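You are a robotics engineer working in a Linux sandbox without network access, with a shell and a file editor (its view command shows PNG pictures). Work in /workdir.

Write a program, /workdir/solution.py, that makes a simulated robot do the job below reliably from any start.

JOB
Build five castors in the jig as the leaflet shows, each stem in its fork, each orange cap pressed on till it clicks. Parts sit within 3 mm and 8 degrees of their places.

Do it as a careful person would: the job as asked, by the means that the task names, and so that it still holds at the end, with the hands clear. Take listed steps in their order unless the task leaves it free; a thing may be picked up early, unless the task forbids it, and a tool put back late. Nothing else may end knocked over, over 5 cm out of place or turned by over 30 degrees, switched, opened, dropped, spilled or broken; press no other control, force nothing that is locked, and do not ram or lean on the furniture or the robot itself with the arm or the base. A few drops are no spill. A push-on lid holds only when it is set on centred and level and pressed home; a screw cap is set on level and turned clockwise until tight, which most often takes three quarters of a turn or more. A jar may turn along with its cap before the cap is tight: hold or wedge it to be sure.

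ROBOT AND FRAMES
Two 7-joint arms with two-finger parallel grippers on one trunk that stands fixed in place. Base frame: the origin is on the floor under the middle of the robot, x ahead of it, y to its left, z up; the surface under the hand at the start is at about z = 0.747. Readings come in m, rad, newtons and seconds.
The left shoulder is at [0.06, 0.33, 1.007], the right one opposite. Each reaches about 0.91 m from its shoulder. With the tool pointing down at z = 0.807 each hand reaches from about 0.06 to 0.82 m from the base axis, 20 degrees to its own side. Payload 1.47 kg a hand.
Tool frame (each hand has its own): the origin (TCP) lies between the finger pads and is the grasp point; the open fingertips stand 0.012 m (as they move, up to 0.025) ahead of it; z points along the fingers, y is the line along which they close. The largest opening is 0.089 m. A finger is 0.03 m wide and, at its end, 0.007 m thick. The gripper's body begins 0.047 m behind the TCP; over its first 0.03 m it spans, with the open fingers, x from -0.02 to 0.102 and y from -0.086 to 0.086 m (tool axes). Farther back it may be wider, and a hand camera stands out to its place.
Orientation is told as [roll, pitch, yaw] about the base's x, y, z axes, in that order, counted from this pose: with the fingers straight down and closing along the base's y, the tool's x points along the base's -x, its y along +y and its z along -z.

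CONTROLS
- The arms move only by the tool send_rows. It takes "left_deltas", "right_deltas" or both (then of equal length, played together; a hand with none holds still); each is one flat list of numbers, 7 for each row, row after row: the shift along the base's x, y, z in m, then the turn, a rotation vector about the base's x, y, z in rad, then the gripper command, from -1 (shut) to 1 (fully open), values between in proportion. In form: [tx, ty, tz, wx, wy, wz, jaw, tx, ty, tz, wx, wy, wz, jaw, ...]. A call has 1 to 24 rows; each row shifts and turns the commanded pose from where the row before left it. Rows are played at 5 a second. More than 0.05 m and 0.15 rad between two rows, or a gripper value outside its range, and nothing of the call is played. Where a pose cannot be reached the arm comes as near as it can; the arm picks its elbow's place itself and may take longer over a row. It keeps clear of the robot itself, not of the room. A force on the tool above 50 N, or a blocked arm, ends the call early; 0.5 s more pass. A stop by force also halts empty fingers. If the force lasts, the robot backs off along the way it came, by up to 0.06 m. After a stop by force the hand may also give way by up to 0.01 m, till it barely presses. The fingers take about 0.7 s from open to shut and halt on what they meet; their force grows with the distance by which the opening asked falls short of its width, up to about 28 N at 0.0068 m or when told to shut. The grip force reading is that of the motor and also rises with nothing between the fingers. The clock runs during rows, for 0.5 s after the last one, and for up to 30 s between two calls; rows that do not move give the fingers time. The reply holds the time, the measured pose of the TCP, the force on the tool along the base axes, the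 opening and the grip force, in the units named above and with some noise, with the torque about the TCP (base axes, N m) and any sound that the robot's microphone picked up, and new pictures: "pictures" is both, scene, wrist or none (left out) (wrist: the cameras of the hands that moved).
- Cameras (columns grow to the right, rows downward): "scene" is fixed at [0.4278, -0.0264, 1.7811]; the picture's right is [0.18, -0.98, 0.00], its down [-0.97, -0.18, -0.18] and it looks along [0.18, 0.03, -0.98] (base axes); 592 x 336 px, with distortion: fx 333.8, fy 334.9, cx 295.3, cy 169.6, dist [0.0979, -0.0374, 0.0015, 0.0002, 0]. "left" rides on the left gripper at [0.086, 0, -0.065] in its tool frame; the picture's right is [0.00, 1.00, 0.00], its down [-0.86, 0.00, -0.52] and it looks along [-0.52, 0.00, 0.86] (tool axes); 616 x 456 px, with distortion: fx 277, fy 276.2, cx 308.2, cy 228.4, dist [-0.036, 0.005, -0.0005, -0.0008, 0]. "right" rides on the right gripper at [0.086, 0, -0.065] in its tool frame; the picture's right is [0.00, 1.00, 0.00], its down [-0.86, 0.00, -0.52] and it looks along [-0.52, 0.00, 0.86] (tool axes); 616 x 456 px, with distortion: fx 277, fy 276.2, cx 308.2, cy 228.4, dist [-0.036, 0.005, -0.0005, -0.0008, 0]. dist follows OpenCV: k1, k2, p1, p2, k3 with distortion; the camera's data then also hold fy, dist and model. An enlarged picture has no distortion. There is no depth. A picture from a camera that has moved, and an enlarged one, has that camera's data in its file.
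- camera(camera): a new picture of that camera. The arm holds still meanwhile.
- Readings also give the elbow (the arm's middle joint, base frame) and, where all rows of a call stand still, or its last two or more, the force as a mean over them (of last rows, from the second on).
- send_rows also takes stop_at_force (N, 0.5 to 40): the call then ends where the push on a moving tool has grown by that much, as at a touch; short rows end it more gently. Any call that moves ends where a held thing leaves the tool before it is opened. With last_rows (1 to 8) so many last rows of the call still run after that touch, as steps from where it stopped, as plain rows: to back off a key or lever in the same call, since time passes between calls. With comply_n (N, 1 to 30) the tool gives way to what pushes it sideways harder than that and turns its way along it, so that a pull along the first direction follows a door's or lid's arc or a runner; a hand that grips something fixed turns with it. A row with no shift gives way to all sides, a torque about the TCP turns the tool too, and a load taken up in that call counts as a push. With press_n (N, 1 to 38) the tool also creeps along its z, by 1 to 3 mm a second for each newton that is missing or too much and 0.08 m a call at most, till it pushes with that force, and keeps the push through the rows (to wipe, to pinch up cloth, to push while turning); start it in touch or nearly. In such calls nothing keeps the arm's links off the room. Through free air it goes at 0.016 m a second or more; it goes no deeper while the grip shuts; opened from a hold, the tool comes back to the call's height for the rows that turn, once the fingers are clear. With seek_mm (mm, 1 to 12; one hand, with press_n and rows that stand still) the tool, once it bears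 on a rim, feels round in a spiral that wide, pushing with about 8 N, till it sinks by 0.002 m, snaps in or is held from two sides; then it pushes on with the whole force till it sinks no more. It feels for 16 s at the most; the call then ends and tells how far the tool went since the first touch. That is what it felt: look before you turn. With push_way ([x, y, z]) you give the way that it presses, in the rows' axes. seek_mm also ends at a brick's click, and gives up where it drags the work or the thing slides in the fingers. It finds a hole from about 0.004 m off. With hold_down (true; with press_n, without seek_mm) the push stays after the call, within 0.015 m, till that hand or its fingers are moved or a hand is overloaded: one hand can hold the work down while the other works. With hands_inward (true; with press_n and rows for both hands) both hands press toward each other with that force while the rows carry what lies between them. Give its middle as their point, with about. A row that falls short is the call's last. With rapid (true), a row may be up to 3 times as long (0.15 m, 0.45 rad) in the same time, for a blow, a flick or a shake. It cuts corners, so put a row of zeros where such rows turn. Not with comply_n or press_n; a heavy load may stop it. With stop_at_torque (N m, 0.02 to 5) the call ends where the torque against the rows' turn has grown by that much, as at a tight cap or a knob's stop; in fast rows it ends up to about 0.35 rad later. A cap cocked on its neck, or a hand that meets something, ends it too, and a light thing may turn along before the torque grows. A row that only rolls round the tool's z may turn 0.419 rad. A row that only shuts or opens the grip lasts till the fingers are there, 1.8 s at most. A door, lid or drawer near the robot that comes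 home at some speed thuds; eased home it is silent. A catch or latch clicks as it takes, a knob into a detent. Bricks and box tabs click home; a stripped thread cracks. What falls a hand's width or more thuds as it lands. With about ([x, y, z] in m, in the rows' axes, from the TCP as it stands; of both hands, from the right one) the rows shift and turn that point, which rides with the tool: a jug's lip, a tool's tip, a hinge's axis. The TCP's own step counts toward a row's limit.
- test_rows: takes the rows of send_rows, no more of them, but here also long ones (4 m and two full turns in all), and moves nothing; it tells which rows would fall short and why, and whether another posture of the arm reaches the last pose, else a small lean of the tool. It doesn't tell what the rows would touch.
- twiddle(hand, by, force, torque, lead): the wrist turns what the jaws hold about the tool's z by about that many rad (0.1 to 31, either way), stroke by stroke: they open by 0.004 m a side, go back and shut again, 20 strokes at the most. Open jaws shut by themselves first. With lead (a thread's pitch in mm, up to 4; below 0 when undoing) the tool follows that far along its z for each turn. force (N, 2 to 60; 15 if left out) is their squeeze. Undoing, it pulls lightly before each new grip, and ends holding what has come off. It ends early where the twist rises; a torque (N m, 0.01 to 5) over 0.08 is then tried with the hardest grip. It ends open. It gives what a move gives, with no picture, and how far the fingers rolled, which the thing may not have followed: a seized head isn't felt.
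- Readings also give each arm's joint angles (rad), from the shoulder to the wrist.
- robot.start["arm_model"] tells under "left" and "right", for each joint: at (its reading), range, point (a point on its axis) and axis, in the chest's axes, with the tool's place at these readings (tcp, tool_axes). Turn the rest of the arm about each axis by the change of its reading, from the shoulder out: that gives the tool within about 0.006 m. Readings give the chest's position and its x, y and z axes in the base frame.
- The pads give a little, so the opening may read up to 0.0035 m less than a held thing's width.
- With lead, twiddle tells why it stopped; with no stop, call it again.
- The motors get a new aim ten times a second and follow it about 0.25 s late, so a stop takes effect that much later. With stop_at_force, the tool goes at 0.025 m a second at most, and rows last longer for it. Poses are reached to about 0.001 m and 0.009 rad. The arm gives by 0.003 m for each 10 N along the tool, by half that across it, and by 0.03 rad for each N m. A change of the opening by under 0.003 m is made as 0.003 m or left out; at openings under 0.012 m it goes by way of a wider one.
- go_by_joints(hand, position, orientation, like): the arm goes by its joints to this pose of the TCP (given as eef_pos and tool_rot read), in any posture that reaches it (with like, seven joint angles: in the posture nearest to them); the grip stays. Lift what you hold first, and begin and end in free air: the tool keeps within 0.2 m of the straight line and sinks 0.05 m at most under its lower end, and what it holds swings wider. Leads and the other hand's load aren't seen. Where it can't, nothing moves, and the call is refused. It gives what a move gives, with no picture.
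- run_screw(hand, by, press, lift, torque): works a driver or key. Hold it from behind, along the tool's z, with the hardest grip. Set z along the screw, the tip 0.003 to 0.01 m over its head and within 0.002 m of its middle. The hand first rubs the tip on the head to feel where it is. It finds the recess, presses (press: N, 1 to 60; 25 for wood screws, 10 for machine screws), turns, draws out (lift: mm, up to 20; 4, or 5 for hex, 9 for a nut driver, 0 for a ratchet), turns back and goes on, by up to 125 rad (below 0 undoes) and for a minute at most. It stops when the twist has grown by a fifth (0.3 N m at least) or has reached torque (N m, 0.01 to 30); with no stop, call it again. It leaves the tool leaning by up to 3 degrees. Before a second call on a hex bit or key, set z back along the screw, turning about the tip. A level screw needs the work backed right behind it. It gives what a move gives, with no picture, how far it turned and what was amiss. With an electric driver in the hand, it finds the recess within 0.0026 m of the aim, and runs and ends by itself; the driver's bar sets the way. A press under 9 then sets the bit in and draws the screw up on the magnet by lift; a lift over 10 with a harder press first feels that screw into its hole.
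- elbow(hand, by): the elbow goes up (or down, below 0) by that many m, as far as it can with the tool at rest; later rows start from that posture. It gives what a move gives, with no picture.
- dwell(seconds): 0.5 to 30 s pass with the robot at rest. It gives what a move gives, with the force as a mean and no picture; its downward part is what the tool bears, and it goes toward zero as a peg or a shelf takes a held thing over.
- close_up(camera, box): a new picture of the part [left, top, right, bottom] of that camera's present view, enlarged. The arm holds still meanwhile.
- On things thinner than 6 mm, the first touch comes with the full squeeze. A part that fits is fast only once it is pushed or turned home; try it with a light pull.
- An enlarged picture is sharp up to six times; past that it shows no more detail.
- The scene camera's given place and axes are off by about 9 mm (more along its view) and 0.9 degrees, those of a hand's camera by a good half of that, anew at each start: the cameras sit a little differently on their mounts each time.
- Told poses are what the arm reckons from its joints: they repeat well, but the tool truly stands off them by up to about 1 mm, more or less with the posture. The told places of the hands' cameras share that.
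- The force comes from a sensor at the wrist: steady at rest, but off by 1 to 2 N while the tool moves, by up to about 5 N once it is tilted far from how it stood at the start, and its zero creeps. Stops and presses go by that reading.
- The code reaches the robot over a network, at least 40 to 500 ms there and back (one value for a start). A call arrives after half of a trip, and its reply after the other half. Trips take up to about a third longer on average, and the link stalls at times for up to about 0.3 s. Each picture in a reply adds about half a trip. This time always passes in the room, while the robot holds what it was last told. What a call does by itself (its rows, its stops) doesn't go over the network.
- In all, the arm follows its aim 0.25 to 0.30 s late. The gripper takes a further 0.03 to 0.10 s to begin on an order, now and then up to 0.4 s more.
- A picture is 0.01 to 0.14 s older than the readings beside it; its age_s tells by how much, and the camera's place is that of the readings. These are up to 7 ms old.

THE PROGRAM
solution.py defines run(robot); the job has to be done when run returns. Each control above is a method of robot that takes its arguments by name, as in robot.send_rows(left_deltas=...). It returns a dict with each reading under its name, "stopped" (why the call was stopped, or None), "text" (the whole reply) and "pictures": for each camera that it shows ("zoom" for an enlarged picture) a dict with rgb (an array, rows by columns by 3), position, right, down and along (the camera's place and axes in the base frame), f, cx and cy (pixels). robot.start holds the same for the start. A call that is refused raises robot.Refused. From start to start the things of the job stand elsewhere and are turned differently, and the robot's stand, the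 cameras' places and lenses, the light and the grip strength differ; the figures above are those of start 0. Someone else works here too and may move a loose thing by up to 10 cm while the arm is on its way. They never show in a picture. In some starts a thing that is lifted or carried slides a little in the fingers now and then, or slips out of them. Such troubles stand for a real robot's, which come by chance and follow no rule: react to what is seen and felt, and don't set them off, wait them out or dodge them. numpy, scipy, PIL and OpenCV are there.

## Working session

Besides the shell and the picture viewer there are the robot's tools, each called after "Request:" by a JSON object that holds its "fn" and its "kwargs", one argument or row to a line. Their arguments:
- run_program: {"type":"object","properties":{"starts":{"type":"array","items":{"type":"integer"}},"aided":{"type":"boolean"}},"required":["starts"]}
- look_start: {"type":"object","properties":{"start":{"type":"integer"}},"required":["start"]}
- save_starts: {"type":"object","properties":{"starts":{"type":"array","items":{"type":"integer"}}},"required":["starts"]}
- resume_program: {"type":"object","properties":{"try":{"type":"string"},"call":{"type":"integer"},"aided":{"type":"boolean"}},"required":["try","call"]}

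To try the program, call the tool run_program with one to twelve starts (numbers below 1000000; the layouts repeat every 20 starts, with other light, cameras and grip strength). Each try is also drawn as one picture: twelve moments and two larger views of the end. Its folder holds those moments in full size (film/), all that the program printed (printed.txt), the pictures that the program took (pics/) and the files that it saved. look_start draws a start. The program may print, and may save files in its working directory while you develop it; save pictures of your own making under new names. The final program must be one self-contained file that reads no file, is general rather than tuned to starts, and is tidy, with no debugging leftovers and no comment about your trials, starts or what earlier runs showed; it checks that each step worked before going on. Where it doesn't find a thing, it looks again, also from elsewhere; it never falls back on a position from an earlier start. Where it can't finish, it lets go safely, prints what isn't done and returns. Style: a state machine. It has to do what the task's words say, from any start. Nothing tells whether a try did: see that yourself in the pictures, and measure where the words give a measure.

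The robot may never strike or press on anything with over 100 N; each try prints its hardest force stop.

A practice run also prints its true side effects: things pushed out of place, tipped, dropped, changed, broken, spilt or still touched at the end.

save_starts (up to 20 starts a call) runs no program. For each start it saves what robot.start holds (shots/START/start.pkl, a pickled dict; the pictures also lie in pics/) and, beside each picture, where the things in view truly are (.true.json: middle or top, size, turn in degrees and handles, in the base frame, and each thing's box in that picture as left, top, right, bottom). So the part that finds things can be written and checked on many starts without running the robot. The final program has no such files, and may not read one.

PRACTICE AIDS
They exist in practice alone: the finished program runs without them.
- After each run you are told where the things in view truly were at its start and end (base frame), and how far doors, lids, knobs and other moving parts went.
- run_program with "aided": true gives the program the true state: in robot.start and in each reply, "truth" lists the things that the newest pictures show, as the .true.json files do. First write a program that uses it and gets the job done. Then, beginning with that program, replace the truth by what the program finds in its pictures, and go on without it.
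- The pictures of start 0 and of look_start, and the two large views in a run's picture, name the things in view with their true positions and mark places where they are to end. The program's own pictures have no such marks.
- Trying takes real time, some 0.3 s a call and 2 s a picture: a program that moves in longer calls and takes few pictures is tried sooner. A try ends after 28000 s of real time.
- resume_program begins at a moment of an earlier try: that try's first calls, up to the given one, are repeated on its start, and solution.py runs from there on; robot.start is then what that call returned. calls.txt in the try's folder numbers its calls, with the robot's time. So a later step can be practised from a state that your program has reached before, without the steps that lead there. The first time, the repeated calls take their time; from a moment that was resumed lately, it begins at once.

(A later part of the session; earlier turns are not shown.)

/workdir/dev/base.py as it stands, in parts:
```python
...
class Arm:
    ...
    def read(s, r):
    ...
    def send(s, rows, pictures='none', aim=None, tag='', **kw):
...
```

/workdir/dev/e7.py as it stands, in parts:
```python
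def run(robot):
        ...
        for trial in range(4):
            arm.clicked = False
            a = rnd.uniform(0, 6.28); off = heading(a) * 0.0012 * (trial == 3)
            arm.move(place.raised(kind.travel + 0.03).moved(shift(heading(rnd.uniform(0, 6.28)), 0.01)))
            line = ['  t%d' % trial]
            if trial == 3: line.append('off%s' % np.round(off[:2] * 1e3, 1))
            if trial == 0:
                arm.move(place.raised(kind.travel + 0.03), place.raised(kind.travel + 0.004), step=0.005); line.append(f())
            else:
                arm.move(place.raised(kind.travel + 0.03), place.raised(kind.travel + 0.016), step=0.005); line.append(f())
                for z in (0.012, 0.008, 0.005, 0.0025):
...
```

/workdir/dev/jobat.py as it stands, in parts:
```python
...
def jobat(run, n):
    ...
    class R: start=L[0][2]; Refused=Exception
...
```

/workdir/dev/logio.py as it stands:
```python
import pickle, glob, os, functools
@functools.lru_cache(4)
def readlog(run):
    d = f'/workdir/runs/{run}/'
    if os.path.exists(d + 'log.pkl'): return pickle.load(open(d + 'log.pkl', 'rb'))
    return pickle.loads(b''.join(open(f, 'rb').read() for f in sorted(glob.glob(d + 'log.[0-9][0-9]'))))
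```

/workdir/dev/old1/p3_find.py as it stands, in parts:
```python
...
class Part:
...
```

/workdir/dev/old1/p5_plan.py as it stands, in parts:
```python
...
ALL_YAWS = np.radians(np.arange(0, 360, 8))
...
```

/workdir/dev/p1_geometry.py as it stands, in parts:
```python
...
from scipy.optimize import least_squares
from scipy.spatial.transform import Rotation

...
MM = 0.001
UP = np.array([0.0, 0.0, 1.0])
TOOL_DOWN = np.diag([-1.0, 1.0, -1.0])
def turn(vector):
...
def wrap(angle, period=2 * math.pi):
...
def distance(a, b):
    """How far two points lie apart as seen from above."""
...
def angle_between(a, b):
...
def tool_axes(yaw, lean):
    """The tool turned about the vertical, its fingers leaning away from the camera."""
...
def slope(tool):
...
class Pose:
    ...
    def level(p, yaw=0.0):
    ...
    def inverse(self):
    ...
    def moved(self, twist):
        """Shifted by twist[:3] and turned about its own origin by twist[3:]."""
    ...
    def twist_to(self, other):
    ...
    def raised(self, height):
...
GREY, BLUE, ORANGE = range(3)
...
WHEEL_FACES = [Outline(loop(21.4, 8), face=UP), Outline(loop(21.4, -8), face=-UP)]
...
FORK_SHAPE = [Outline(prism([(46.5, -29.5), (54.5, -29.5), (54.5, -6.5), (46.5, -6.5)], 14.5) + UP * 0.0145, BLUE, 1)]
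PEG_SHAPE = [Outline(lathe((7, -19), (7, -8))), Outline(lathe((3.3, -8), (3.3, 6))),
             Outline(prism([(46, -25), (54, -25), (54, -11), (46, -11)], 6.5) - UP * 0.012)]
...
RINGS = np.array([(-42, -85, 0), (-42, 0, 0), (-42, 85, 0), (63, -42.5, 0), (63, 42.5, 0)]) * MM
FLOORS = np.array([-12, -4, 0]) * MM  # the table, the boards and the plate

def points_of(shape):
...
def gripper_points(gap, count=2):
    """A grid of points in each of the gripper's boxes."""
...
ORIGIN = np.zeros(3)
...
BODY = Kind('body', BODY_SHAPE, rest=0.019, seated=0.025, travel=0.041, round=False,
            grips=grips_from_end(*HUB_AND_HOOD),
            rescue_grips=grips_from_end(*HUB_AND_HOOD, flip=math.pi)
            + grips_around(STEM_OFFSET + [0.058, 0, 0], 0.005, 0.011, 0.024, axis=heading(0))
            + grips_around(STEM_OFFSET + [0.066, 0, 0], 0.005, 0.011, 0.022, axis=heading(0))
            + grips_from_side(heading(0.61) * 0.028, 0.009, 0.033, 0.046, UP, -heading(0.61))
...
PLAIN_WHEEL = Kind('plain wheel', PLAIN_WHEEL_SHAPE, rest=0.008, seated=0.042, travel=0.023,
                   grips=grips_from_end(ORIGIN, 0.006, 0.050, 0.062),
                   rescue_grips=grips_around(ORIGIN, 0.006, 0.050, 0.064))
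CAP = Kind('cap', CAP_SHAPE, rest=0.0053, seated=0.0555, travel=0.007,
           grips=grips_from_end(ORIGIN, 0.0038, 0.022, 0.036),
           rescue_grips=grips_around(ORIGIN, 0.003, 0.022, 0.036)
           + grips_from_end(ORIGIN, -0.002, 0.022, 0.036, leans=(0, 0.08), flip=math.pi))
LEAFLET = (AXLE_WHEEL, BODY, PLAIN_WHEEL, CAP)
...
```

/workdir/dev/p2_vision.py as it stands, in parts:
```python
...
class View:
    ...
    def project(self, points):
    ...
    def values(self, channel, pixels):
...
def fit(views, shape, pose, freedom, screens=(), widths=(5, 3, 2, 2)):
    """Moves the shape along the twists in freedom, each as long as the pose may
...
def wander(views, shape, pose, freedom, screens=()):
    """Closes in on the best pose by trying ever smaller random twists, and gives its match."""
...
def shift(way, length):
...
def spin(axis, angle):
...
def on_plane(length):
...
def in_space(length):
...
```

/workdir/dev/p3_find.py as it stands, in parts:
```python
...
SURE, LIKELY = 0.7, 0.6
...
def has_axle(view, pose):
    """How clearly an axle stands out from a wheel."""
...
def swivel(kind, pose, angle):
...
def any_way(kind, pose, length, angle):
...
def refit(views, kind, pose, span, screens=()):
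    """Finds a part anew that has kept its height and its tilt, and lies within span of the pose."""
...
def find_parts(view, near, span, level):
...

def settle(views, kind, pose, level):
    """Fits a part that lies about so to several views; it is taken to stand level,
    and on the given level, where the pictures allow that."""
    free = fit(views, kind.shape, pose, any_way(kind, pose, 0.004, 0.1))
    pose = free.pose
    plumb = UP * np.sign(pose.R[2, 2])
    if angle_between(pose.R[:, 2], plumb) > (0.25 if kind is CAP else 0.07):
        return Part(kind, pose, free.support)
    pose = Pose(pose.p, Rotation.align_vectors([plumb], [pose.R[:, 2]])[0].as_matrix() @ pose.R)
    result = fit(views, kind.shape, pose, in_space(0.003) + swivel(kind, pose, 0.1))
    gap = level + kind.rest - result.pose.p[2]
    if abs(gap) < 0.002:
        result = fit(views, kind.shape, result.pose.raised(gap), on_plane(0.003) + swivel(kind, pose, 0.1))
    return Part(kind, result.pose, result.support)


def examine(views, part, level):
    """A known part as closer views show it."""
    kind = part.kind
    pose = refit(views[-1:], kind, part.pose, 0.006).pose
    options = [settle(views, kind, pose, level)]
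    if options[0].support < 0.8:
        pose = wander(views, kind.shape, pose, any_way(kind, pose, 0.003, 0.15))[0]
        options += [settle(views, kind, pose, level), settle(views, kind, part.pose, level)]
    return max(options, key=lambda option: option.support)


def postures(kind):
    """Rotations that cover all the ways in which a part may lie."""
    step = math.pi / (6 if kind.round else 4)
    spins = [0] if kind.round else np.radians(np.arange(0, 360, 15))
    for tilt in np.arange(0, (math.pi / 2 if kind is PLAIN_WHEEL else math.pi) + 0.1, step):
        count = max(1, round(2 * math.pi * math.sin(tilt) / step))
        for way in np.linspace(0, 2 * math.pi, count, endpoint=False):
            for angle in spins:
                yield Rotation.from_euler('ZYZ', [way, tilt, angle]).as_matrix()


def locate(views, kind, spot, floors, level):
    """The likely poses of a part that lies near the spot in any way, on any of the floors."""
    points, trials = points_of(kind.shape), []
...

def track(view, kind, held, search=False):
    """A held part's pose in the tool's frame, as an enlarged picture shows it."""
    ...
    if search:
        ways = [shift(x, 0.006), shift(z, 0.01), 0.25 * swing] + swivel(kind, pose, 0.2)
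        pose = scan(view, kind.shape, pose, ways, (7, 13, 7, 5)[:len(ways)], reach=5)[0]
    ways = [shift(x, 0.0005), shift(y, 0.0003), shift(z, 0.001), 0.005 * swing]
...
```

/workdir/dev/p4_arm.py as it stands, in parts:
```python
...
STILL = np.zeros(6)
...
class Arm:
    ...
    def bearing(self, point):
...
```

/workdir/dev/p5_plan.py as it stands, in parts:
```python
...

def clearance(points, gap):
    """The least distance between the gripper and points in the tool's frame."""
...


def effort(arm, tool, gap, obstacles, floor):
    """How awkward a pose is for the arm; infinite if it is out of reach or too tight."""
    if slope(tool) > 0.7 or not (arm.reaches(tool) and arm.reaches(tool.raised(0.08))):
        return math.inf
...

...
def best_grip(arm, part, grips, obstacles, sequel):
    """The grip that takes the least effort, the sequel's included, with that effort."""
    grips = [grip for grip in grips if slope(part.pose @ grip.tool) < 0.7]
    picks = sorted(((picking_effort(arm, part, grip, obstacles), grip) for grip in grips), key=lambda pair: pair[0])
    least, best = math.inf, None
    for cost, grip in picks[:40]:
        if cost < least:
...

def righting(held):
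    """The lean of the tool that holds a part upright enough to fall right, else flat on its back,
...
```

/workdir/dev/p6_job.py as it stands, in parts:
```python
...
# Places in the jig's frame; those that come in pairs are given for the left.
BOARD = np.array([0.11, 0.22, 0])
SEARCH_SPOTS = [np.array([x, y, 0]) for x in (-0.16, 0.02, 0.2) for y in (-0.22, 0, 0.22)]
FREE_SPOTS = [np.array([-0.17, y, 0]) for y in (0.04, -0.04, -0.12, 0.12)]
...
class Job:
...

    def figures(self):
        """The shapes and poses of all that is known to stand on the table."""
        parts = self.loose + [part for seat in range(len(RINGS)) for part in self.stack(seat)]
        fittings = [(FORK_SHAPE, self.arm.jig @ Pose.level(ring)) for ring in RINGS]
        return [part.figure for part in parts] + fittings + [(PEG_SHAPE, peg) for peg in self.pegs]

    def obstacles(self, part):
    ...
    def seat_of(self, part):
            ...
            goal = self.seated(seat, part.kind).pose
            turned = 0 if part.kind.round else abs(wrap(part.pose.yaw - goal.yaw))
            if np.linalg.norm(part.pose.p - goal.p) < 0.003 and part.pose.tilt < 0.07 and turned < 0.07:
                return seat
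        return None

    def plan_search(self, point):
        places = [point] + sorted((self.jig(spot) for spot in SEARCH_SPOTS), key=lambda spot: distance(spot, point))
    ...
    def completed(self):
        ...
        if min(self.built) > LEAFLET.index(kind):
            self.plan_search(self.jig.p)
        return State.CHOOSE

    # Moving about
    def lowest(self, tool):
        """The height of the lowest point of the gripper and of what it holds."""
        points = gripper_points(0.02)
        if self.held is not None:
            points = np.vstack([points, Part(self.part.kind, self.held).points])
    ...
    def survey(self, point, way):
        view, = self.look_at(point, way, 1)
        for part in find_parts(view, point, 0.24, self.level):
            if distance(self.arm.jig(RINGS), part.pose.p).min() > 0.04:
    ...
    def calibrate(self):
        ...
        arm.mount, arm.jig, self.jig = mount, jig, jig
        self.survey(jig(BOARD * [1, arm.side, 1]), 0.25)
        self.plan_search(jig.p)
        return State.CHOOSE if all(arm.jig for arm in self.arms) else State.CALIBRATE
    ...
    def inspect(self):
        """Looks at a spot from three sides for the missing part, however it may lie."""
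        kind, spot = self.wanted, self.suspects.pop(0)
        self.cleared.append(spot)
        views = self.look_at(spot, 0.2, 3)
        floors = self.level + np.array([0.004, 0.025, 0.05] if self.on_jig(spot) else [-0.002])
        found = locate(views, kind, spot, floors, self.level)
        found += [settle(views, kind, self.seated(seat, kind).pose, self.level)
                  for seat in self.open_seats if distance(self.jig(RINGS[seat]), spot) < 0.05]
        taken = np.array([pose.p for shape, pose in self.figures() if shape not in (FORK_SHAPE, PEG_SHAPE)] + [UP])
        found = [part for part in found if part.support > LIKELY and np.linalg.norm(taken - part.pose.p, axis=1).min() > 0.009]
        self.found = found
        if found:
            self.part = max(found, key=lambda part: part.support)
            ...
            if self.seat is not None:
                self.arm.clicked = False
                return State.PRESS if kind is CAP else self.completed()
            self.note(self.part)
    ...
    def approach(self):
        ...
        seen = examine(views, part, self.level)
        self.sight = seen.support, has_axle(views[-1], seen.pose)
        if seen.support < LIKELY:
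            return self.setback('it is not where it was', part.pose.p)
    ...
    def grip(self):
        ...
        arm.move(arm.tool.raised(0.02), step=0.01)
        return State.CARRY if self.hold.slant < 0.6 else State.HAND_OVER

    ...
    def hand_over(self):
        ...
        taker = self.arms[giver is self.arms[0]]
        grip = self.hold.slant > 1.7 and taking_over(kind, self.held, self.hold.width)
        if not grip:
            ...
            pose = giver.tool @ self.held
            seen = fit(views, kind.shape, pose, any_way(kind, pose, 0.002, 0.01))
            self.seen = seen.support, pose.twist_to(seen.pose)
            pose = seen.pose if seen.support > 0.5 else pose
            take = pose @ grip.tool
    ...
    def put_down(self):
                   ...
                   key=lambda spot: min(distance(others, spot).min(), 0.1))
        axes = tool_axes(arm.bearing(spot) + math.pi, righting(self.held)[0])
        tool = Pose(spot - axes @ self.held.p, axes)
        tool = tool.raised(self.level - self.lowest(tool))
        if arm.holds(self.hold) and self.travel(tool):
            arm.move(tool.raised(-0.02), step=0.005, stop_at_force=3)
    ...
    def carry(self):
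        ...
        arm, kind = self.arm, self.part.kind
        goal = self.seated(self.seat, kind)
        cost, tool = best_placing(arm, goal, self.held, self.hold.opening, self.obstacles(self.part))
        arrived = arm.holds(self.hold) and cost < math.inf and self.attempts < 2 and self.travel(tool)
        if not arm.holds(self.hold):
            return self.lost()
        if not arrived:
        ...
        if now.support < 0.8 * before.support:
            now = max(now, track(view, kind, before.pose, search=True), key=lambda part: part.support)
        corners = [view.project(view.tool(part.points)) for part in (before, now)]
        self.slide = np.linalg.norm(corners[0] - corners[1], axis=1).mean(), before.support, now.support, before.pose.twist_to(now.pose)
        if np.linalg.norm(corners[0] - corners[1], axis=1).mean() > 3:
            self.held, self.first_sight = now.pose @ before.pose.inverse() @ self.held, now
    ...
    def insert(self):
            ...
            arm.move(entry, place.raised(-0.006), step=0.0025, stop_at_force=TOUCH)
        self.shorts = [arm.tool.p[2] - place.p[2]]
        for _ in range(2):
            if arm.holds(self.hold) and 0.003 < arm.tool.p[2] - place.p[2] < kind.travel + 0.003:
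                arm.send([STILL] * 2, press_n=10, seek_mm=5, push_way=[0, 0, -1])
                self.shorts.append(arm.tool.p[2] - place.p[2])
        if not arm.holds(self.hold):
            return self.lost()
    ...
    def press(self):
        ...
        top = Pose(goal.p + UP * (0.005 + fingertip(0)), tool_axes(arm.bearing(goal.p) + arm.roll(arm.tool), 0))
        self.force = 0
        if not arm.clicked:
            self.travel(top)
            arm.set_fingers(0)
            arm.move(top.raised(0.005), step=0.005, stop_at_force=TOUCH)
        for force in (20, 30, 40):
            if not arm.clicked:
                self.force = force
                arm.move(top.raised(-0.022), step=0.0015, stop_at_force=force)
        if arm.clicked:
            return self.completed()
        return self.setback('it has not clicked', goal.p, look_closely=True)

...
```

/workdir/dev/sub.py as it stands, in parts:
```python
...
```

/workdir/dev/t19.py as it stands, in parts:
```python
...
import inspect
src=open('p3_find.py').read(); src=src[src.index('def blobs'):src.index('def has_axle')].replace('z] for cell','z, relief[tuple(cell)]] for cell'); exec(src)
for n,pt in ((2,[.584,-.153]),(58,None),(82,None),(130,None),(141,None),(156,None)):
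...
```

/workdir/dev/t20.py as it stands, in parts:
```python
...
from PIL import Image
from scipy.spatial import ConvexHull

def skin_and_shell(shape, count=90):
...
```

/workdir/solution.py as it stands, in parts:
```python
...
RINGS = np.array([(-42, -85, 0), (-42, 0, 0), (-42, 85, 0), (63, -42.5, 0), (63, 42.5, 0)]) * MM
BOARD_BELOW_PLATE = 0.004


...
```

```bash
cd /workdir/dev; cat > /tmp/ed1.py <<'EOF'
from sub import sub
import re
s=open('p3_find.py').read()
a=s.index('def settle('); b=s.index('def track(')
new='''def settle(views, kind, pose, level):
    """Fits a part that lies about so to several views; it is taken to lie level,
    and in its place on the board or on a floor, where the pictures allow that."""
    free = fit(views, kind.shape, pose, any_way(kind, pose, 0.004, 0.1))
    pose = free.pose
    if kind is PLAIN_WHEEL and pose.tilt > math.pi / 2:
        pose = pose.moved(spin(pose.R[:, 0], math.pi))
    plumb = UP * np.sign(pose.R[2, 2])
    if angle_between(pose.R[:, 2], plumb) > (0.3 if kind is CAP else 0.07):
        return Part(kind, pose, free.support)
    pose = Pose(pose.p, Rotation.align_vectors([plumb], [pose.R[:, 2]])[0].as_matrix() @ pose.R)
    result = fit(views, kind.shape, pose, in_space(0.003) + swivel(kind, pose, 0.1))
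    gap = level + kind.rest - result.pose.p[2]
    if abs(gap) > 0.002:
        gap = min(level + FLOORS - Part(kind, result.pose).points[:, 2].min(), key=abs)
    if abs(gap) < 0.0035:
        result = fit(views, kind.shape, result.pose.raised(gap), on_plane(0.003) + swivel(kind, pose, 0.1))
    return Part(kind, result.pose, result.support)


def examine(views, part, level):
    """A known part as closer views show it."""
    kind = part.kind
    pose = refit(views[-1:], kind, part.pose, 0.006).pose
    options = [settle(views, kind, pose, level)]
    if options[0].support < 0.8:
        pose = wander(views, kind.shape, pose, any_way(kind, pose, 0.003, 0.15))[0]
        options += [settle(views, kind, pose, level), settle(views, kind, part.pose, level)]
    return max(options, key=lambda option: option.support)


def skin_and_air(kind, random, count=90):
    """Points just inside the dark or orange bulk of a part, and points in the air around it."""
    solids = [o.points for o in kind.shape if o.face is None and o.sign] or [points_of(WHEEL_FACES)]
    corners = np.vstack(solids)
    points = random.uniform(corners.min(0) - 0.01, corners.max(0) + 0.01, (8000, 3))
    planes = [ConvexHull(solid).equations for solid in solids]
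    height = np.min([(points @ plane[:, :3].T + plane[:, 3]).max(1) for plane in planes], 0)
    return points[(-0.002 < height) & (height < 0)][:count], points[(0.004 < height) & (height < 0.008)][:count]


def carve(views, kind, points):
    """How far each point looks like the part's bulk in all the views (0 to 1)."""
    looks = []
    for view in views:
        pixels = view.project(points)
        if kind is CAP:
            value = view.values(ORANGE, pixels)
            looks.append((value - np.median(value)) / 0.25)
        else:
            value = np.log(view.values(GREY, pixels))
            dark, light = np.percentile(value, [3, 70])
            looks.append(1.4 * (light - value) / (light - dark))
    return ndimage.gaussian_filter(np.clip(np.min(looks, 0), 0, 1), 0.8)


def guesses(views, kind, spot, level, taken, count=30):
    """Poses near the spot in which a part fills the bulk that the views show, clear of the points taken."""
    step, random = 0.002, np.random.default_rng(0)
    low = np.r_[spot[:2] - 0.09, level - 0.016]
    grid = low + step * np.stack(np.meshgrid(*map(np.arange, (90, 90, 58)), indexing='ij'), -1)
    bulk = carve(views, kind, grid)
    room = bulk.copy()
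    for point in taken[distance(taken, spot) < 0.12]:
        room[np.linalg.norm((grid - point) * [1, 1, 2.5], axis=-1) < 0.02] = -1
    room[:, :, :3] = -2
    skin, air = skin_and_air(kind, random)
    middle = skin.mean(0)

    def score(places, axes):
        cells = ((np.vstack([skin, air]) - middle) @ axes.transpose(0, 2, 1) + (places - low)[:, None]) / step
        cells = np.ravel_multi_index(np.moveaxis((cells + 0.5).astype(int), -1, 0), bulk.shape, mode='clip')
        return room.take(cells[:, :len(skin)]).mean(1) - 0.7 * bulk.take(cells[:, len(skin):]).mean(1)

    odds = (np.maximum(room, 0.01) ** 3 * np.exp(-0.5 * (distance(grid, spot) / 0.016) ** 2)).ravel()
    places = random.choice(grid.reshape(-1, 3), 20000, p=odds / odds.sum())
    axes = Rotation.from_quat(random.normal(size=(len(places), 4))).as_matrix()
    scores = score(places, axes)
    for keep, spread in ((3000, 1), (3000, 1), (1000, 0.8), (1000, 0.6), (600, 0.4), (600, 0.3)):
        best = np.argsort(-scores)[:keep]
        places, axes, scores = places[best], axes[best], scores[best]
        for _ in range(8):
            twists = random.normal(0, spread, (2, keep, 3))
            trial = places + 0.004 * twists[0], turn(0.25 * twists[1]) @ axes
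            new = score(*trial)
            better = new > scores
            places[better], axes[better], scores[better] = trial[0][better], trial[1][better], new[better]
    marks = np.array([UP, -UP]) * 0.025 if kind.round else skin
    poses = []
    for k in np.argsort(-scores):
        pose = Pose(places[k] - axes[k] @ middle, axes[k])
        if len(poses) < count and all(np.abs(pose(marks) - other(marks)).max() > 0.01 for other in poses):
            poses.append(pose)
    return poses


def locate(views, kind, spot, level, taken):
    """The likely poses of a part that lies near the spot in any way."""
    trials = [wander(views, kind.shape, pose, any_way(kind, pose, 0.003, 0.15))
              for pose in guesses(views, kind, spot, level, taken)]
    return [settle(views, kind, pose, level) for pose, _ in sorted(trials, key=lambda trial: -trial[1])[:6]]


'''
open('p3_find.py','w').write(s[:a]+new+s[b:])
sub('p1_','from scipy.spatial.transform','from scipy.spatial import ConvexHull\nfrom scipy.spatial.transform')
sub('p1_','FLOORS = np.array([-12, -4, 0]) * MM  # the table, the boards and the plate',
 'BOARD_BELOW_PLATE = 0.004\nFLOORS = np.array([-8, 0, 4]) * MM  # the table, the boards and the plate, over the boards')
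sub('p3_','''        ways = [shift(x, 0.006), shift(z, 0.01), 0.25 * swing] + swivel(kind, pose, 0.2)
''','''        ways = [shift(x, 0.006), shift(z, 0.01)] + ([] if kind.round else [0.25 * swing, spin(pose.R[:, 2], 0.2)])
''')
EOF
python3 /tmp/ed1.py; cat > t24.py <<'EOF'
from jobat import *
from PIL import Image
run='017_start33'; D=load2(run); s=jobat(run,2); V=[mk(d,s.arm.mount) for d in D]
views=[V[i] for i in (1,3,5,7)]
taken = np.array([pose.p for shape, pose in s.figures() if shape not in (FORK_SHAPE, PEG_SHAPE)] + [UP])
t=time.time(); g=guesses(views,BODY,np.array([.597,-.086,.77]),s.level,taken); print(time.time()-t,len(g))
for p in locate(views,BODY,np.array([.597,-.086,.77]),s.level,taken): print(p.pose.p,np.degrees(p.pose.tilt).round(),'%.2f'%p.support)
print(time.time()-t)
EOF
OMP_NUM_THREADS=1 python3 t24.py; python3 - <<'EOF'
import pickle
r=pickle.load(open('/workdir/shots/0/start.pkl','rb')) if __import__('os').path.exists('/workdir/shots/0/start.pkl') else None
print([j for j in r['arm_model']['right']['range']] if r else None)
EOF
```

```text
[[-3.05433, 3.05433], [-2.02458, 2.05949], [-3.05433, 3.05433], [-0.05236, 3.15905], [-3.05433, 3.05433], [-1.65806, 3.10669], [-3.05433, 3.05433]]Traceback (most recent call last):
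  File "/tmp/ed1.py", line 1, in <module>
    from sub import sub
ModuleNotFoundError: No module named 'sub'
Traceback (most recent call last):
  File "/workdir/dev/t24.py", line 6, in <module>
    t=time.time(); g=guesses(views,BODY,np.array([.597,-.086,.77]),s.level,taken); print(time.time()-t,len(g))
                     ^^^^^^^
NameError: name 'guesses' is not defined
```

```bash
cd /workdir/dev; PYTHONPATH=. python3 /tmp/ed1.py; OMP_NUM_THREADS=1 python3 t24.py; cat kin.py | head -40
```

```text
1.1384797096252441 30
[ 0.5694 -0.089   0.7743] 68.0 0.81
[ 0.5694 -0.089   0.7743] 68.0 0.81
[ 0.5694 -0.089   0.7743] 68.0 0.81
[ 0.5694 -0.089   0.7743] 68.0 0.81
[ 0.5694 -0.089   0.7743] 68.0 0.81
[ 0.5695 -0.0891  0.7744] 111.0 0.47
10.26455283164978
from util import *
S=pickle.load(open('/workdir/runs/013_start26/log.pkl','rb'))[0][2]
chest=Pose(np.array(S['chest position']),np.array(S['chest axes']).T)
def fk(h,q,pts=False):
    m=S['arm_model'][h]; T=chest; out=[]
    for a,p,ax,qq in zip(m['at'],m['point'],m['axis'],q):
        out.append(T(p)); R=turn(np.array(ax)*(qq-a)); T=T@Pose(p-R@np.array(p),R)
    t=T@Pose(np.array(m['tcp']),np.array(m['tool_axes']).T)
    return (t,out) if pts else t
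def ik(h,tool,like,w=0.02):
    rg=np.array(S['arm_model'][h]['range'])
    r=least_squares(lambda q:np.r_[fk(h,q).twist_to(tool)*[10,10,10,1,1,1],w*(q-like)],np.clip(like,rg[:,0]+.01,rg[:,1]-.01),bounds=(rg[:,0],rg[:,1]))
    return r.x,np.linalg.norm(r.fun[:6])
if __name__=='__main__':
    for h in ('right','left'):
        for q in ([0.2,0.4,0,2.0,-1.3,1.4,0],[0.2,0.4,0,2.0,1.3,1.4,0],[0,0.2,0,1.9,0,1.2,0]):
            t=fk(h,q); print(h,q,t.p,'z',t.R[:,2],'x',t.R[:,0])
    L=pickle.load(open('/workdir/runs/013_start26/log.pkl','rb'))
    for n in (24,25,26,27,28,55,56,57,58):
        kw=L[n][1]; t=Pose(np.array(kw['position']),axes_of(kw['orientation']))
        for s5 in (-1.3,1.3):
            best=min((ik(kw['hand'],t,np.array([0.2,0,0,2.0,s5,1.4,j7])) for j7 in (-2,0,2)),key=lambda r:round(r[1],2)+0.001*abs(r[0][6]))
            print(n,kw['hand'],'z',t.R[:,2].round(2),'x',t.R[:,0].round(2),best[0].round(2),round(best[1],3))
```

```bash
cd /workdir/dev; cat > /tmp/ed2.py <<'EOF'
from sub import sub
s=open('p5_plan.py').read()
a=s.index('def righting(')
new='''def righting(kind, held, gap):
    """Axes of the tool that hold a part upright enough to fall right, or else flat on its back."""
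    axle = TOOL_DOWN @ held.R[:, 2]
    plumb = UP if angle_between(axle, UP) < FALLS_RIGHT else -UP
    pivot = np.cross(axle, plumb)
    for angle in np.linspace(min(angle_between(axle, plumb), MOST_SLOPE), 0, 6):
        tool = Pose(ORIGIN, turn(angle * pivot / (np.linalg.norm(pivot) + 1e-9)) @ TOOL_DOWN)
        if Part(kind, tool @ held).points[:, 2].min() < tool(gripper_points(gap))[:, 2].min() + 0.005:
            break
    return tool.R


def rescue_effort(kind, grip):
    """How hard it is to get a part upright that is held in this grip."""
    held = grip.tool.inverse()
    if grip.slant > FALLS_RIGHT and taking_over(kind, held, grip.width):
        return 4.0
    return 2.0 + 3 * Pose(ORIGIN, righting(kind, held, grip.width) @ held.R).tilt
'''
open('p5_plan.py','w').write(s[:a]+new)
sub('p5_','''def clearance(''','''MOST_SLOPE = 0.7    # of the tool
FALLS_RIGHT = 1.85  # the largest slant of a grip from which a part can be laid down right


def clearance(''')
sub('p5_','if slope(tool) > 0.7 or','if slope(tool) > MOST_SLOPE or')
sub('p5_','if slope(part.pose @ grip.tool) < 0.7]','if slope(part.pose @ grip.tool) < MOST_SLOPE]')
sub('p5_','for cost, grip in picks[:40]:','for cost, grip in picks:')

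sub('p6_','''BOARD = np.array([0.11, 0.22, 0])
''','''BOARD_HALVES = np.array([(0.02, 0.22, 0), (0.2, 0.22, 0)])
''')
sub('p6_','''        self.survey(jig(BOARD * [1, arm.side, 1]), 0.25)
''','''        for half in jig(BOARD_HALVES * [1, arm.side, 1]):
            self.survey(half, 0.23)
''')
sub('p6_','find_parts(view, point, 0.24, self.level)','find_parts(view, point, 0.14, self.level)')
sub('p6_','''            turned = 0 if part.kind.round else abs(wrap(part.pose.yaw - goal.yaw))
            if np.linalg.norm(part.pose.p - goal.p) < 0.003 and part.pose.tilt < 0.07 and turned < 0.07:
                return seat
''','''            turned = 0 if part.kind.round else abs(wrap(part.pose.yaw - goal.yaw))
            height, tilt = (0.005, 0.6) if part.kind is CAP else (0.003, 0.07)
            if (distance(part.pose.p, goal.p) < 0.003 and abs(part.pose.p[2] - goal.p[2]) < height
                    and part.pose.tilt < tilt and turned < 0.07):
                return seat
''')
sub('p6_','''            self.plan_search(self.jig.p)
        return State.CHOOSE
''','''            fellows = [part.pose.p for part in self.loose if LEAFLET.index(part.kind) == min(self.built)]
            self.plan_search(np.mean(fellows or [self.jig.p], 0))
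        return State.CHOOSE
''')
sub('p6_','''        views = self.look_at(spot, 0.2, 3)
        floors = self.level + np.array([0.004, 0.025, 0.05] if self.on_jig(spot) else [-0.002])
        found = locate(views, kind, spot, floors, self.level)
        found += [settle(views, kind, self.seated(seat, kind).pose, self.level)
                  for seat in self.open_seats if distance(self.jig(RINGS[seat]), spot) < 0.05]
        taken = np.array([pose.p for shape, pose in self.figures() if shape not in (FORK_SHAPE, PEG_SHAPE)] + [UP])
        found = [part for part in found if part.support > LIKELY and np.linalg.norm(taken - part.pose.p, axis=1).min() > 0.009]
        self.found = found
''','''        views = self.look_at(spot, 0.2, 4)
        taken = np.reshape([part.pose.p for part in self.parts()], (-1, 3))
        found = locate(views, kind, spot, self.level, taken)
        found += [settle(views, kind, self.seated(seat, kind).pose, self.level)
                  for seat in self.open_seats if distance(self.jig(RINGS[seat]), spot) < 0.05]
        found = [part for part in found
                 if part.support > LIKELY and np.all(np.linalg.norm(taken - part.pose.p, axis=1) > 0.009)]
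''')
sub('p6_','from three sides','from four sides')
sub('p6_','''    def figures(self):
        """The shapes and poses of all that is known to stand on the table."""
        parts = self.loose + [part for seat in range(len(RINGS)) for part in self.stack(seat)]
        fittings = [(FORK_SHAPE, self.arm.jig @ Pose.level(ring)) for ring in RINGS]
        return [part.figure for part in parts] + fittings + [(PEG_SHAPE, peg) for peg in self.pegs]
''','''    def parts(self):
        return self.loose + [part for seat in range(len(RINGS)) for part in self.stack(seat)]

    def figures(self):
        """The shapes and poses of all that is known to stand on the table."""
        forks = [(FORK_SHAPE, self.arm.jig @ Pose.level(ring)) for ring in RINGS]
        return [part.figure for part in self.parts()] + forks + [(PEG_SHAPE, peg) for peg in self.pegs]
''')
sub('p6_','''        self.sight = seen.support, has_axle(views[-1], seen.pose)
''','')
sub('p6_','State.CARRY if self.hold.slant < 0.6 else State.HAND_OVER','State.CARRY if self.hold in part.kind.grips else State.HAND_OVER')
sub('p6_','grip = self.hold.slant > 1.7 and','grip = self.hold.slant > FALLS_RIGHT and')
sub('p6_','''any_way(kind, pose, 0.002, 0.01))
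            self.seen = seen.support, pose.twist_to(seen.pose)
''','''any_way(kind, pose, 0.002, 0.05))
''')
sub('p6_','''        axes = tool_axes(arm.bearing(spot) + math.pi, righting(self.held)[0])
        tool = Pose(spot - axes @ self.held.p, axes)
        tool = tool.raised(self.level - self.lowest(tool))
''','''        axes = righting(self.part.kind, self.held, self.hold.width)
        tools = [Pose.level(spot, yaw) @ Pose(-axes @ self.held.p, axes) for yaw in ALL_YAWS]
        tool = min((tool.raised(self.level - self.lowest(tool)) for tool in tools),
                   key=lambda tool: (not arm.reaches(tool), arm.stretch(tool) + 0.02 * abs(arm.roll(tool) - 2.5)))
''')
sub('p6_','''        points = gripper_points(0.02)
''','''        points = gripper_points(0.02 if self.held is None else self.hold.width)
''')
sub('p6_','''        self.slide = np.linalg.norm(corners[0] - corners[1], axis=1).mean(), before.support, now.support, before.pose.twist_to(now.pose)
''','')
sub('p6_','''            now = max(now, track(view, kind, before.pose, search=True), key=lambda part: part.support)
''','''            anew = track(view, kind, before.pose, search=True)
            now = anew if anew.support > now.support + 0.08 else now
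''')
sub('p6_','''        self.shorts = [arm.tool.p[2] - place.p[2]]
        for _ in range(2):
            if arm.holds(self.hold) and 0.003 < arm.tool.p[2] - place.p[2] < kind.travel + 0.003:
                arm.send([STILL] * 2, press_n=10, seek_mm=5, push_way=[0, 0, -1])
                self.shorts.append(arm.tool.p[2] - place.p[2])
''','''        for slack, feeling in ((0.002, {'comply_n': 1}), (0.003, {'comply_n': 1}), (0.0035, {'seek_mm': 2})):
            stuck = slack < arm.tool.p[2] - place.p[2] < kind.travel + 0.003
            if stuck and arm.holds(self.hold) and not (kind is CAP and arm.clicked):
                arm.send([STILL] * 3, press_n=7, push_way=[0, 0, -1], **feeling)
''')
sub('p6_','''        goal = self.seated(self.seat, kind)
        self.part = refit([arm.look()], kind, goal.pose, 0.002)
        if self.part.support < 0.5:
            return self.setback('it does not seem to sit right', goal.pose.p, look_closely=True)
''','''        if kind is CAP and arm.clicked:
            return self.completed()
        view, goal = arm.look(), self.seated(self.seat, kind).pose
        if fit([view], kind.shape, refit([view], kind, goal, 0.002).pose, in_space(0.001)).support < 0.5:
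            return self.setback('it does not seem to sit right', goal.p, look_closely=True)
''')
sub('p6_','''        self.force = 0
        if not arm.clicked:
            self.travel(top)
            arm.set_fingers(0)
            arm.move(top.raised(0.005), step=0.005, stop_at_force=TOUCH)
        for force in (20, 30, 40):
            if not arm.clicked:
                self.force = force
                arm.move(top.raised(-0.022), step=0.0015, stop_at_force=force)
        if arm.clicked:
            return self.completed()
''','''        arm.clicked = False
        self.travel(top)
        arm.set_fingers(0)
        arm.move(top.raised(0.005), step=0.005, stop_at_force=TOUCH)
        for force in (20, 30, 40):
            arm.move(top.raised(-0.022), step=0.0015, stop_at_force=force)
            if arm.clicked:
                return self.completed()
''')
sub('p6_','''                self.arm.clicked = False
                return State.PRESS''','''                return State.PRESS''')
EOF
PYTHONPATH=. python3 /tmp/ed2.py; grep -n "heard" -r ../runs/014_start35/calls.txt | head -3; python3 - <<'EOF'
import sys; sys.path.insert(0,'/workdir/dev')
from logio import readlog
for run in ('016_start35','009_start26','009_start27'):
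    L=readlog(run)
    for n,(name,kw,r) in enumerate(L):
        if r.get('heard'): print(run,n,r['heard'],{k:v for k,v in kw.items() if 'deltas' not in k}, r['stopped'], r['right_force'])
EOF
```

```text
016_start35 311 snap {'pictures': 'none', 'stop_at_force': 20} stopped in row 12 (right hand): the force on the tool changed by as much as was asked; the commanded pose now lies on the row's line, as far along as the tool got [0.5, 0.2, 0.3]
016_start35 335 snap {'pictures': 'none', 'press_n': 7, 'comply_n': 1, 'push_way': [0, 0, -1]} None [0.6, 1.2, 1.0]
016_start35 395 snap {'pictures': 'none', 'stop_at_force': 20} stopped in row 13 (right hand): the force on the tool changed by as much as was asked; the commanded pose now lies on the row's line, as far along as the tool got [0.5, 0.1, 1.8]
016_start35 411 snap {'pictures': 'none', 'press_n': 7, 'comply_n': 1, 'push_way': [0, 0, -1]} None [0.4, 0.3, 0.3]
016_start35 466 snap {'pictures': 'none', 'stop_at_force': 30} stopped in row 14 (right hand): the force on the tool changed by as much as was asked; the commanded pose now lies on the row's line, as far along as the tool got [0.2, -0.6, 2.2]Traceback (most recent call last):
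  File "<stdin>", line 4, in <module>
  File "/workdir/dev/logio.py", line 6, in readlog
    return pickle.loads(b''.join(open(f, 'rb').read() for f in sorted(glob.glob(d + 'log.[0-9][0-9]'))))
           ~~~~~~~~~~~~^^^^^^^^^^^^^^^^^^^^^^^^^^^^^^^^^^^^^^^^^^^^^^^^^^^^^^^^^^^^^^^^^^^^^^^^^^^^^^^^^
EOFError: Ran out of input
```

```bash
cd /workdir/dev; cat > /tmp/ed3.py <<'EOF'
from sub import sub
sub('p6_','''        return self.setback('it has not clicked', goal.p, look_closely=True)
''','''        if self.seat in self.silent:
            print(f'Not done: the cap of castor {self.seat + 1} is on, but has not clicked')
            return self.completed()
        self.silent.append(self.seat)
        return self.setback('it has not clicked', goal.p, look_closely=True)
''')
sub('p6_','''        self.setbacks = 0
        self.part''','''        self.silent = []               # castors whose cap was pressed without a click
        self.setbacks = 0
        self.part''')
EOF
PYTHONPATH=. python3 /tmp/ed3.py
cat > trace.py <<'EOF'
_T = {'z': []}
def _keep(name):
    f = globals()[name]
    def g(*a, **k):
        _T[name] = f(*a, **k); return _T[name]
    globals()[name] = g
for _n in ('examine', 'locate', 'fit', 'track'): _keep(_n)
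_send = Arm.send
def _tsend(arm, rows, **o):
    out = _send(arm, rows, **o); _T['z'].append((o, arm.tool.p[2])); return out
Arm.send = _tsend
def _wrapstate(name):
    f = getattr(Job, name)
    def g(s):
        _T['z'] = []; _T['held'] = s.held; _T['part'] = s.part; _T['built'] = list(s.built)
        out = f(s); n = len(PROXY.log) - 1
        try:
            PROXY.log[-1][2].setdefault('notes', []).append((name, out.name, dict(kind=s.part and s.part.kind.name, seat=s.seat, hand=s.arm.hand, built=list(s.built),
                pose=s.part and (s.part.pose.p, s.part.pose.R), held=s.held and (s.held.p, s.held.R), mount=s.arm.mount, jig=s.arm.jig and (s.arm.jig.p, s.arm.jig.R),
                loose=[(p.kind.name, p.pose.p, p.pose.R) for p in s.loose], pegs=[(p.p, p.R) for p in s.pegs], cleared=list(s.cleared),
                wanted=min(s.built) < 4 and s.wanted.name, hold=s.hold and (s.hold.tool.p, s.hold.tool.R, s.hold.width, s.hold.opening))))
            _say(s, name, out, n)
        except Exception as e: print('trace', name, repr(e))
        return out
    setattr(Job, name, g)
_line = []
def _odd():
    for e in PROXY.log[::-1]:
        if e[2].get('truth'): return ' '.join('%s%s t%d' % (t['name'][:7], np.round(np.array(t['centre']) * 1e3).astype(int), t['tilt']) for t in e[2]['truth'] if t['tilt'] > 3)
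def _pp(p): return '%s%s t%d s%.2f' % (p.kind.name[0], np.round(p.pose.p * 1e3).astype(int), np.degrees(p.pose.tilt), p.support)
def _count(s): return ''.join(str(sum(p.kind is k for p in s.loose)) for k in LEAFLET)
def _say(s, name, out, n):
    if name == 'calibrate' and out is State.CHOOSE:
        print('jig', *[(a.hand[0], np.round(a.jig.p * 1e3, 1).tolist()) for a in s.arms], _count(s))
    if name == 'search': print('  search #%d' % n, _count(s), *[np.round(p[:2] * 1e3).astype(int) for p in s.suspects])
    if name == 'inspect': print('  inspect #%d' % n, np.round(s.cleared[-1][:2] * 1e3).astype(int), _pp(max(_T['locate'], key=lambda p: p.support)), '|', _odd(), s.built if s.built != _T['built'] else '')
    if name == 'approach':
        _line[:] = ['#%d %s%s%d' % (n, s.arm.hand[0].upper(), s.part.kind.name[0], s.seat)] + ['l%.2f' % s.hold.slant] * (s.hold.slant > 0.01) + ['w%d' % (s.hold.width * 1e3)] * (s.hold not in s.part.kind.grips) + ['s%.2f' % _T['examine'].support]
        if s.part.pose.tilt > 0.01 or abs(s.part.pose.p[2] - s.level - s.part.kind.rest) > 1e-4: _line.append('t%d z%.1f' % (np.degrees(s.part.pose.tilt), 1e3 * (s.part.pose.p[2] - s.level - s.part.kind.rest)))
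        if out is not State.GRIP: print('  ', *_line, out.name)
    if name == 'grip' and out is State.CHOOSE: print('  ', *_line, 'grip failed #%d' % n)
    if name == 'hand_over': print('  ', *_line, 'hand over #%d' % n, out.name)
    if name == 'carry' and out is State.INSERT and s.held is not _T['held']:
        _line.append('sl%.2f %s' % (s.first_sight.support, np.round(_T['held'].twist_to(s.held) * 1e3).astype(int)))
    if name == 'insert':
        zs = [(o, z) for o, z in _T['z'] if o]; k = max(i for i, (o, z) in enumerate(zs) if 'stop_at_force' in o)
        _line.append('sh' + '>'.join('%.1f' % ((z - s.place.p[2]) * 1e3) for o, z in zs[k:]))
        if out is not State.RELEASE: print('  ', *_line, out.name, '#%d' % n)
    if name == 'press': print(*_line, 'F%d %s' % (_T['z'][-1][0].get('stop_at_force', 0), s.arm.clicked))
    if name == 'release':
        _line.append('click' if s.part.kind is CAP and s.arm.clicked else 'v%.2f' % _T['fit'].support)
        if out is not State.PRESS: print(*_line)
for _s in State:
    if hasattr(Job, _s.name.lower()): _wrapstate(_s.name.lower())
def sabotage(s, target, rnd, tilt=0.35):
    arm = s.arm
    share = rnd.uniform(0.1, 1)
    there = Pose(arm.tool.p + share * (target - arm.tool.p) * [1, 1, 0], turn(heading(rnd.uniform(0, 6.28)) * rnd.uniform(0, tilt)) @ arm.tool.R)
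    there = s.above(arm.drawn_in(there)); arm.move(s.above(arm.tool), there)
    arm.opening = s.hold.opening + 0.012; step = (target - arm.tool.p) * [1, 1, 0]; step *= 0.015 / (np.linalg.norm(step) + 1e-6)
    arm.send([np.r_[step, 0, 0, 0]] * 2 + [STILL] * 2); arm.set_fingers(0)
    print('DROP', s.part.kind.name, '#%d' % (len(PROXY.log) - 1), np.round(arm.tool.p * 1e3).astype(int))
def seeded(robot): return np.random.default_rng(int(np.asarray(robot.start['pictures']['scene']['rgb']).sum()) % 100000)
EOF
cat > e9.py <<'EOF'
def until(s, state, stop):
    while state is not State.DONE and not stop(state):
        state = getattr(s, state.name.lower())()
    return state
def run(robot):
    s = Job(robot); rnd = seeded(robot)
    until(s, State.PREPARE, lambda st: st is State.CHOOSE)
    E = {}
    Job.wanted = property(lambda s: E['kind']); Job.open_seats = property(lambda s: list(range(E['n'])))
    Job.seat_of = lambda s, part: None
    plan_search = Job.plan_search
    def short(s, point): plan_search(s, point); s.unsearched = s.unsearched[:4]
    Job.plan_search = short
    for kind in KINDS:
        E['kind'] = kind; print('====', kind.name)
        for drop in range(DROPS + 1):
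            s.setbacks = 0
            if drop == 0 or state is not State.CARRY:
                mine = sorted([p for p in s.loose if p.kind is kind and p.pose.tilt < 0.01 and not s.on_jig(p.pose.p)], key=lambda p: p.pose.p[0])
                E['n'] = sum(p.kind is kind for p in s.loose)
                if drop == DROPS or not mine or not s.plan(mine[0]): break
                state = until(s, State.APPROACH, lambda st: st in (State.CARRY, State.CHOOSE))
                if state is not State.CARRY: continue
            if drop == DROPS:
                FREE_SPOTS[:] = FREE_SPOTS[1:] + FREE_SPOTS[:1]
                s.put_down(); s.suspects = []; s.note(Part(kind, Pose.level(s.unsearched[0][0]))); break
            others = list(s.loose)
            goal = s.jig(RINGS[rnd.integers(5)]) if rnd.random() < 0.6 else s.jig([rnd.uniform(-0.1, 0.2), s.arm.side * 0.2, 0])
            sabotage(s, goal, rnd); state = s.carry()
            while state is State.CHOOSE and s.setbacks < 5:
                new = [p for p in s.loose if p.kind is kind and all(np.linalg.norm(p.pose.p - o.pose.p) > 0.012 for o in others)]
                if not new:
                    if not s.suspects and not s.unsearched: break
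                    s.inspect() if s.suspects else s.search(); continue
                if not s.plan(new[0]): print('  no plan', _pp(new[0])); break
                state = until(s, State.APPROACH, lambda st: st in (State.CARRY, State.CHOOSE))
            print('  =>', 'RECOVERED' if state is State.CARRY else 'FAILED', *_line, 't%d' % PROXY.log[-1][2].get('t', 0))
    s.finish()
EOF
cat > xb.sh <<'EOF'
cd /workdir
(cat dev/p[0-9]_*.py dev/trace.py; echo "$2"; cat dev/$1 dev/harness.py) > solution.py
python3 -c "exec(open('solution.py').read())"
EOF
sh xb.sh e9.py 'KINDS = [CAP, AXLE_WHEEL, BODY, PLAIN_WHEEL]; DROPS = 3'
```

```text
(no output)
```

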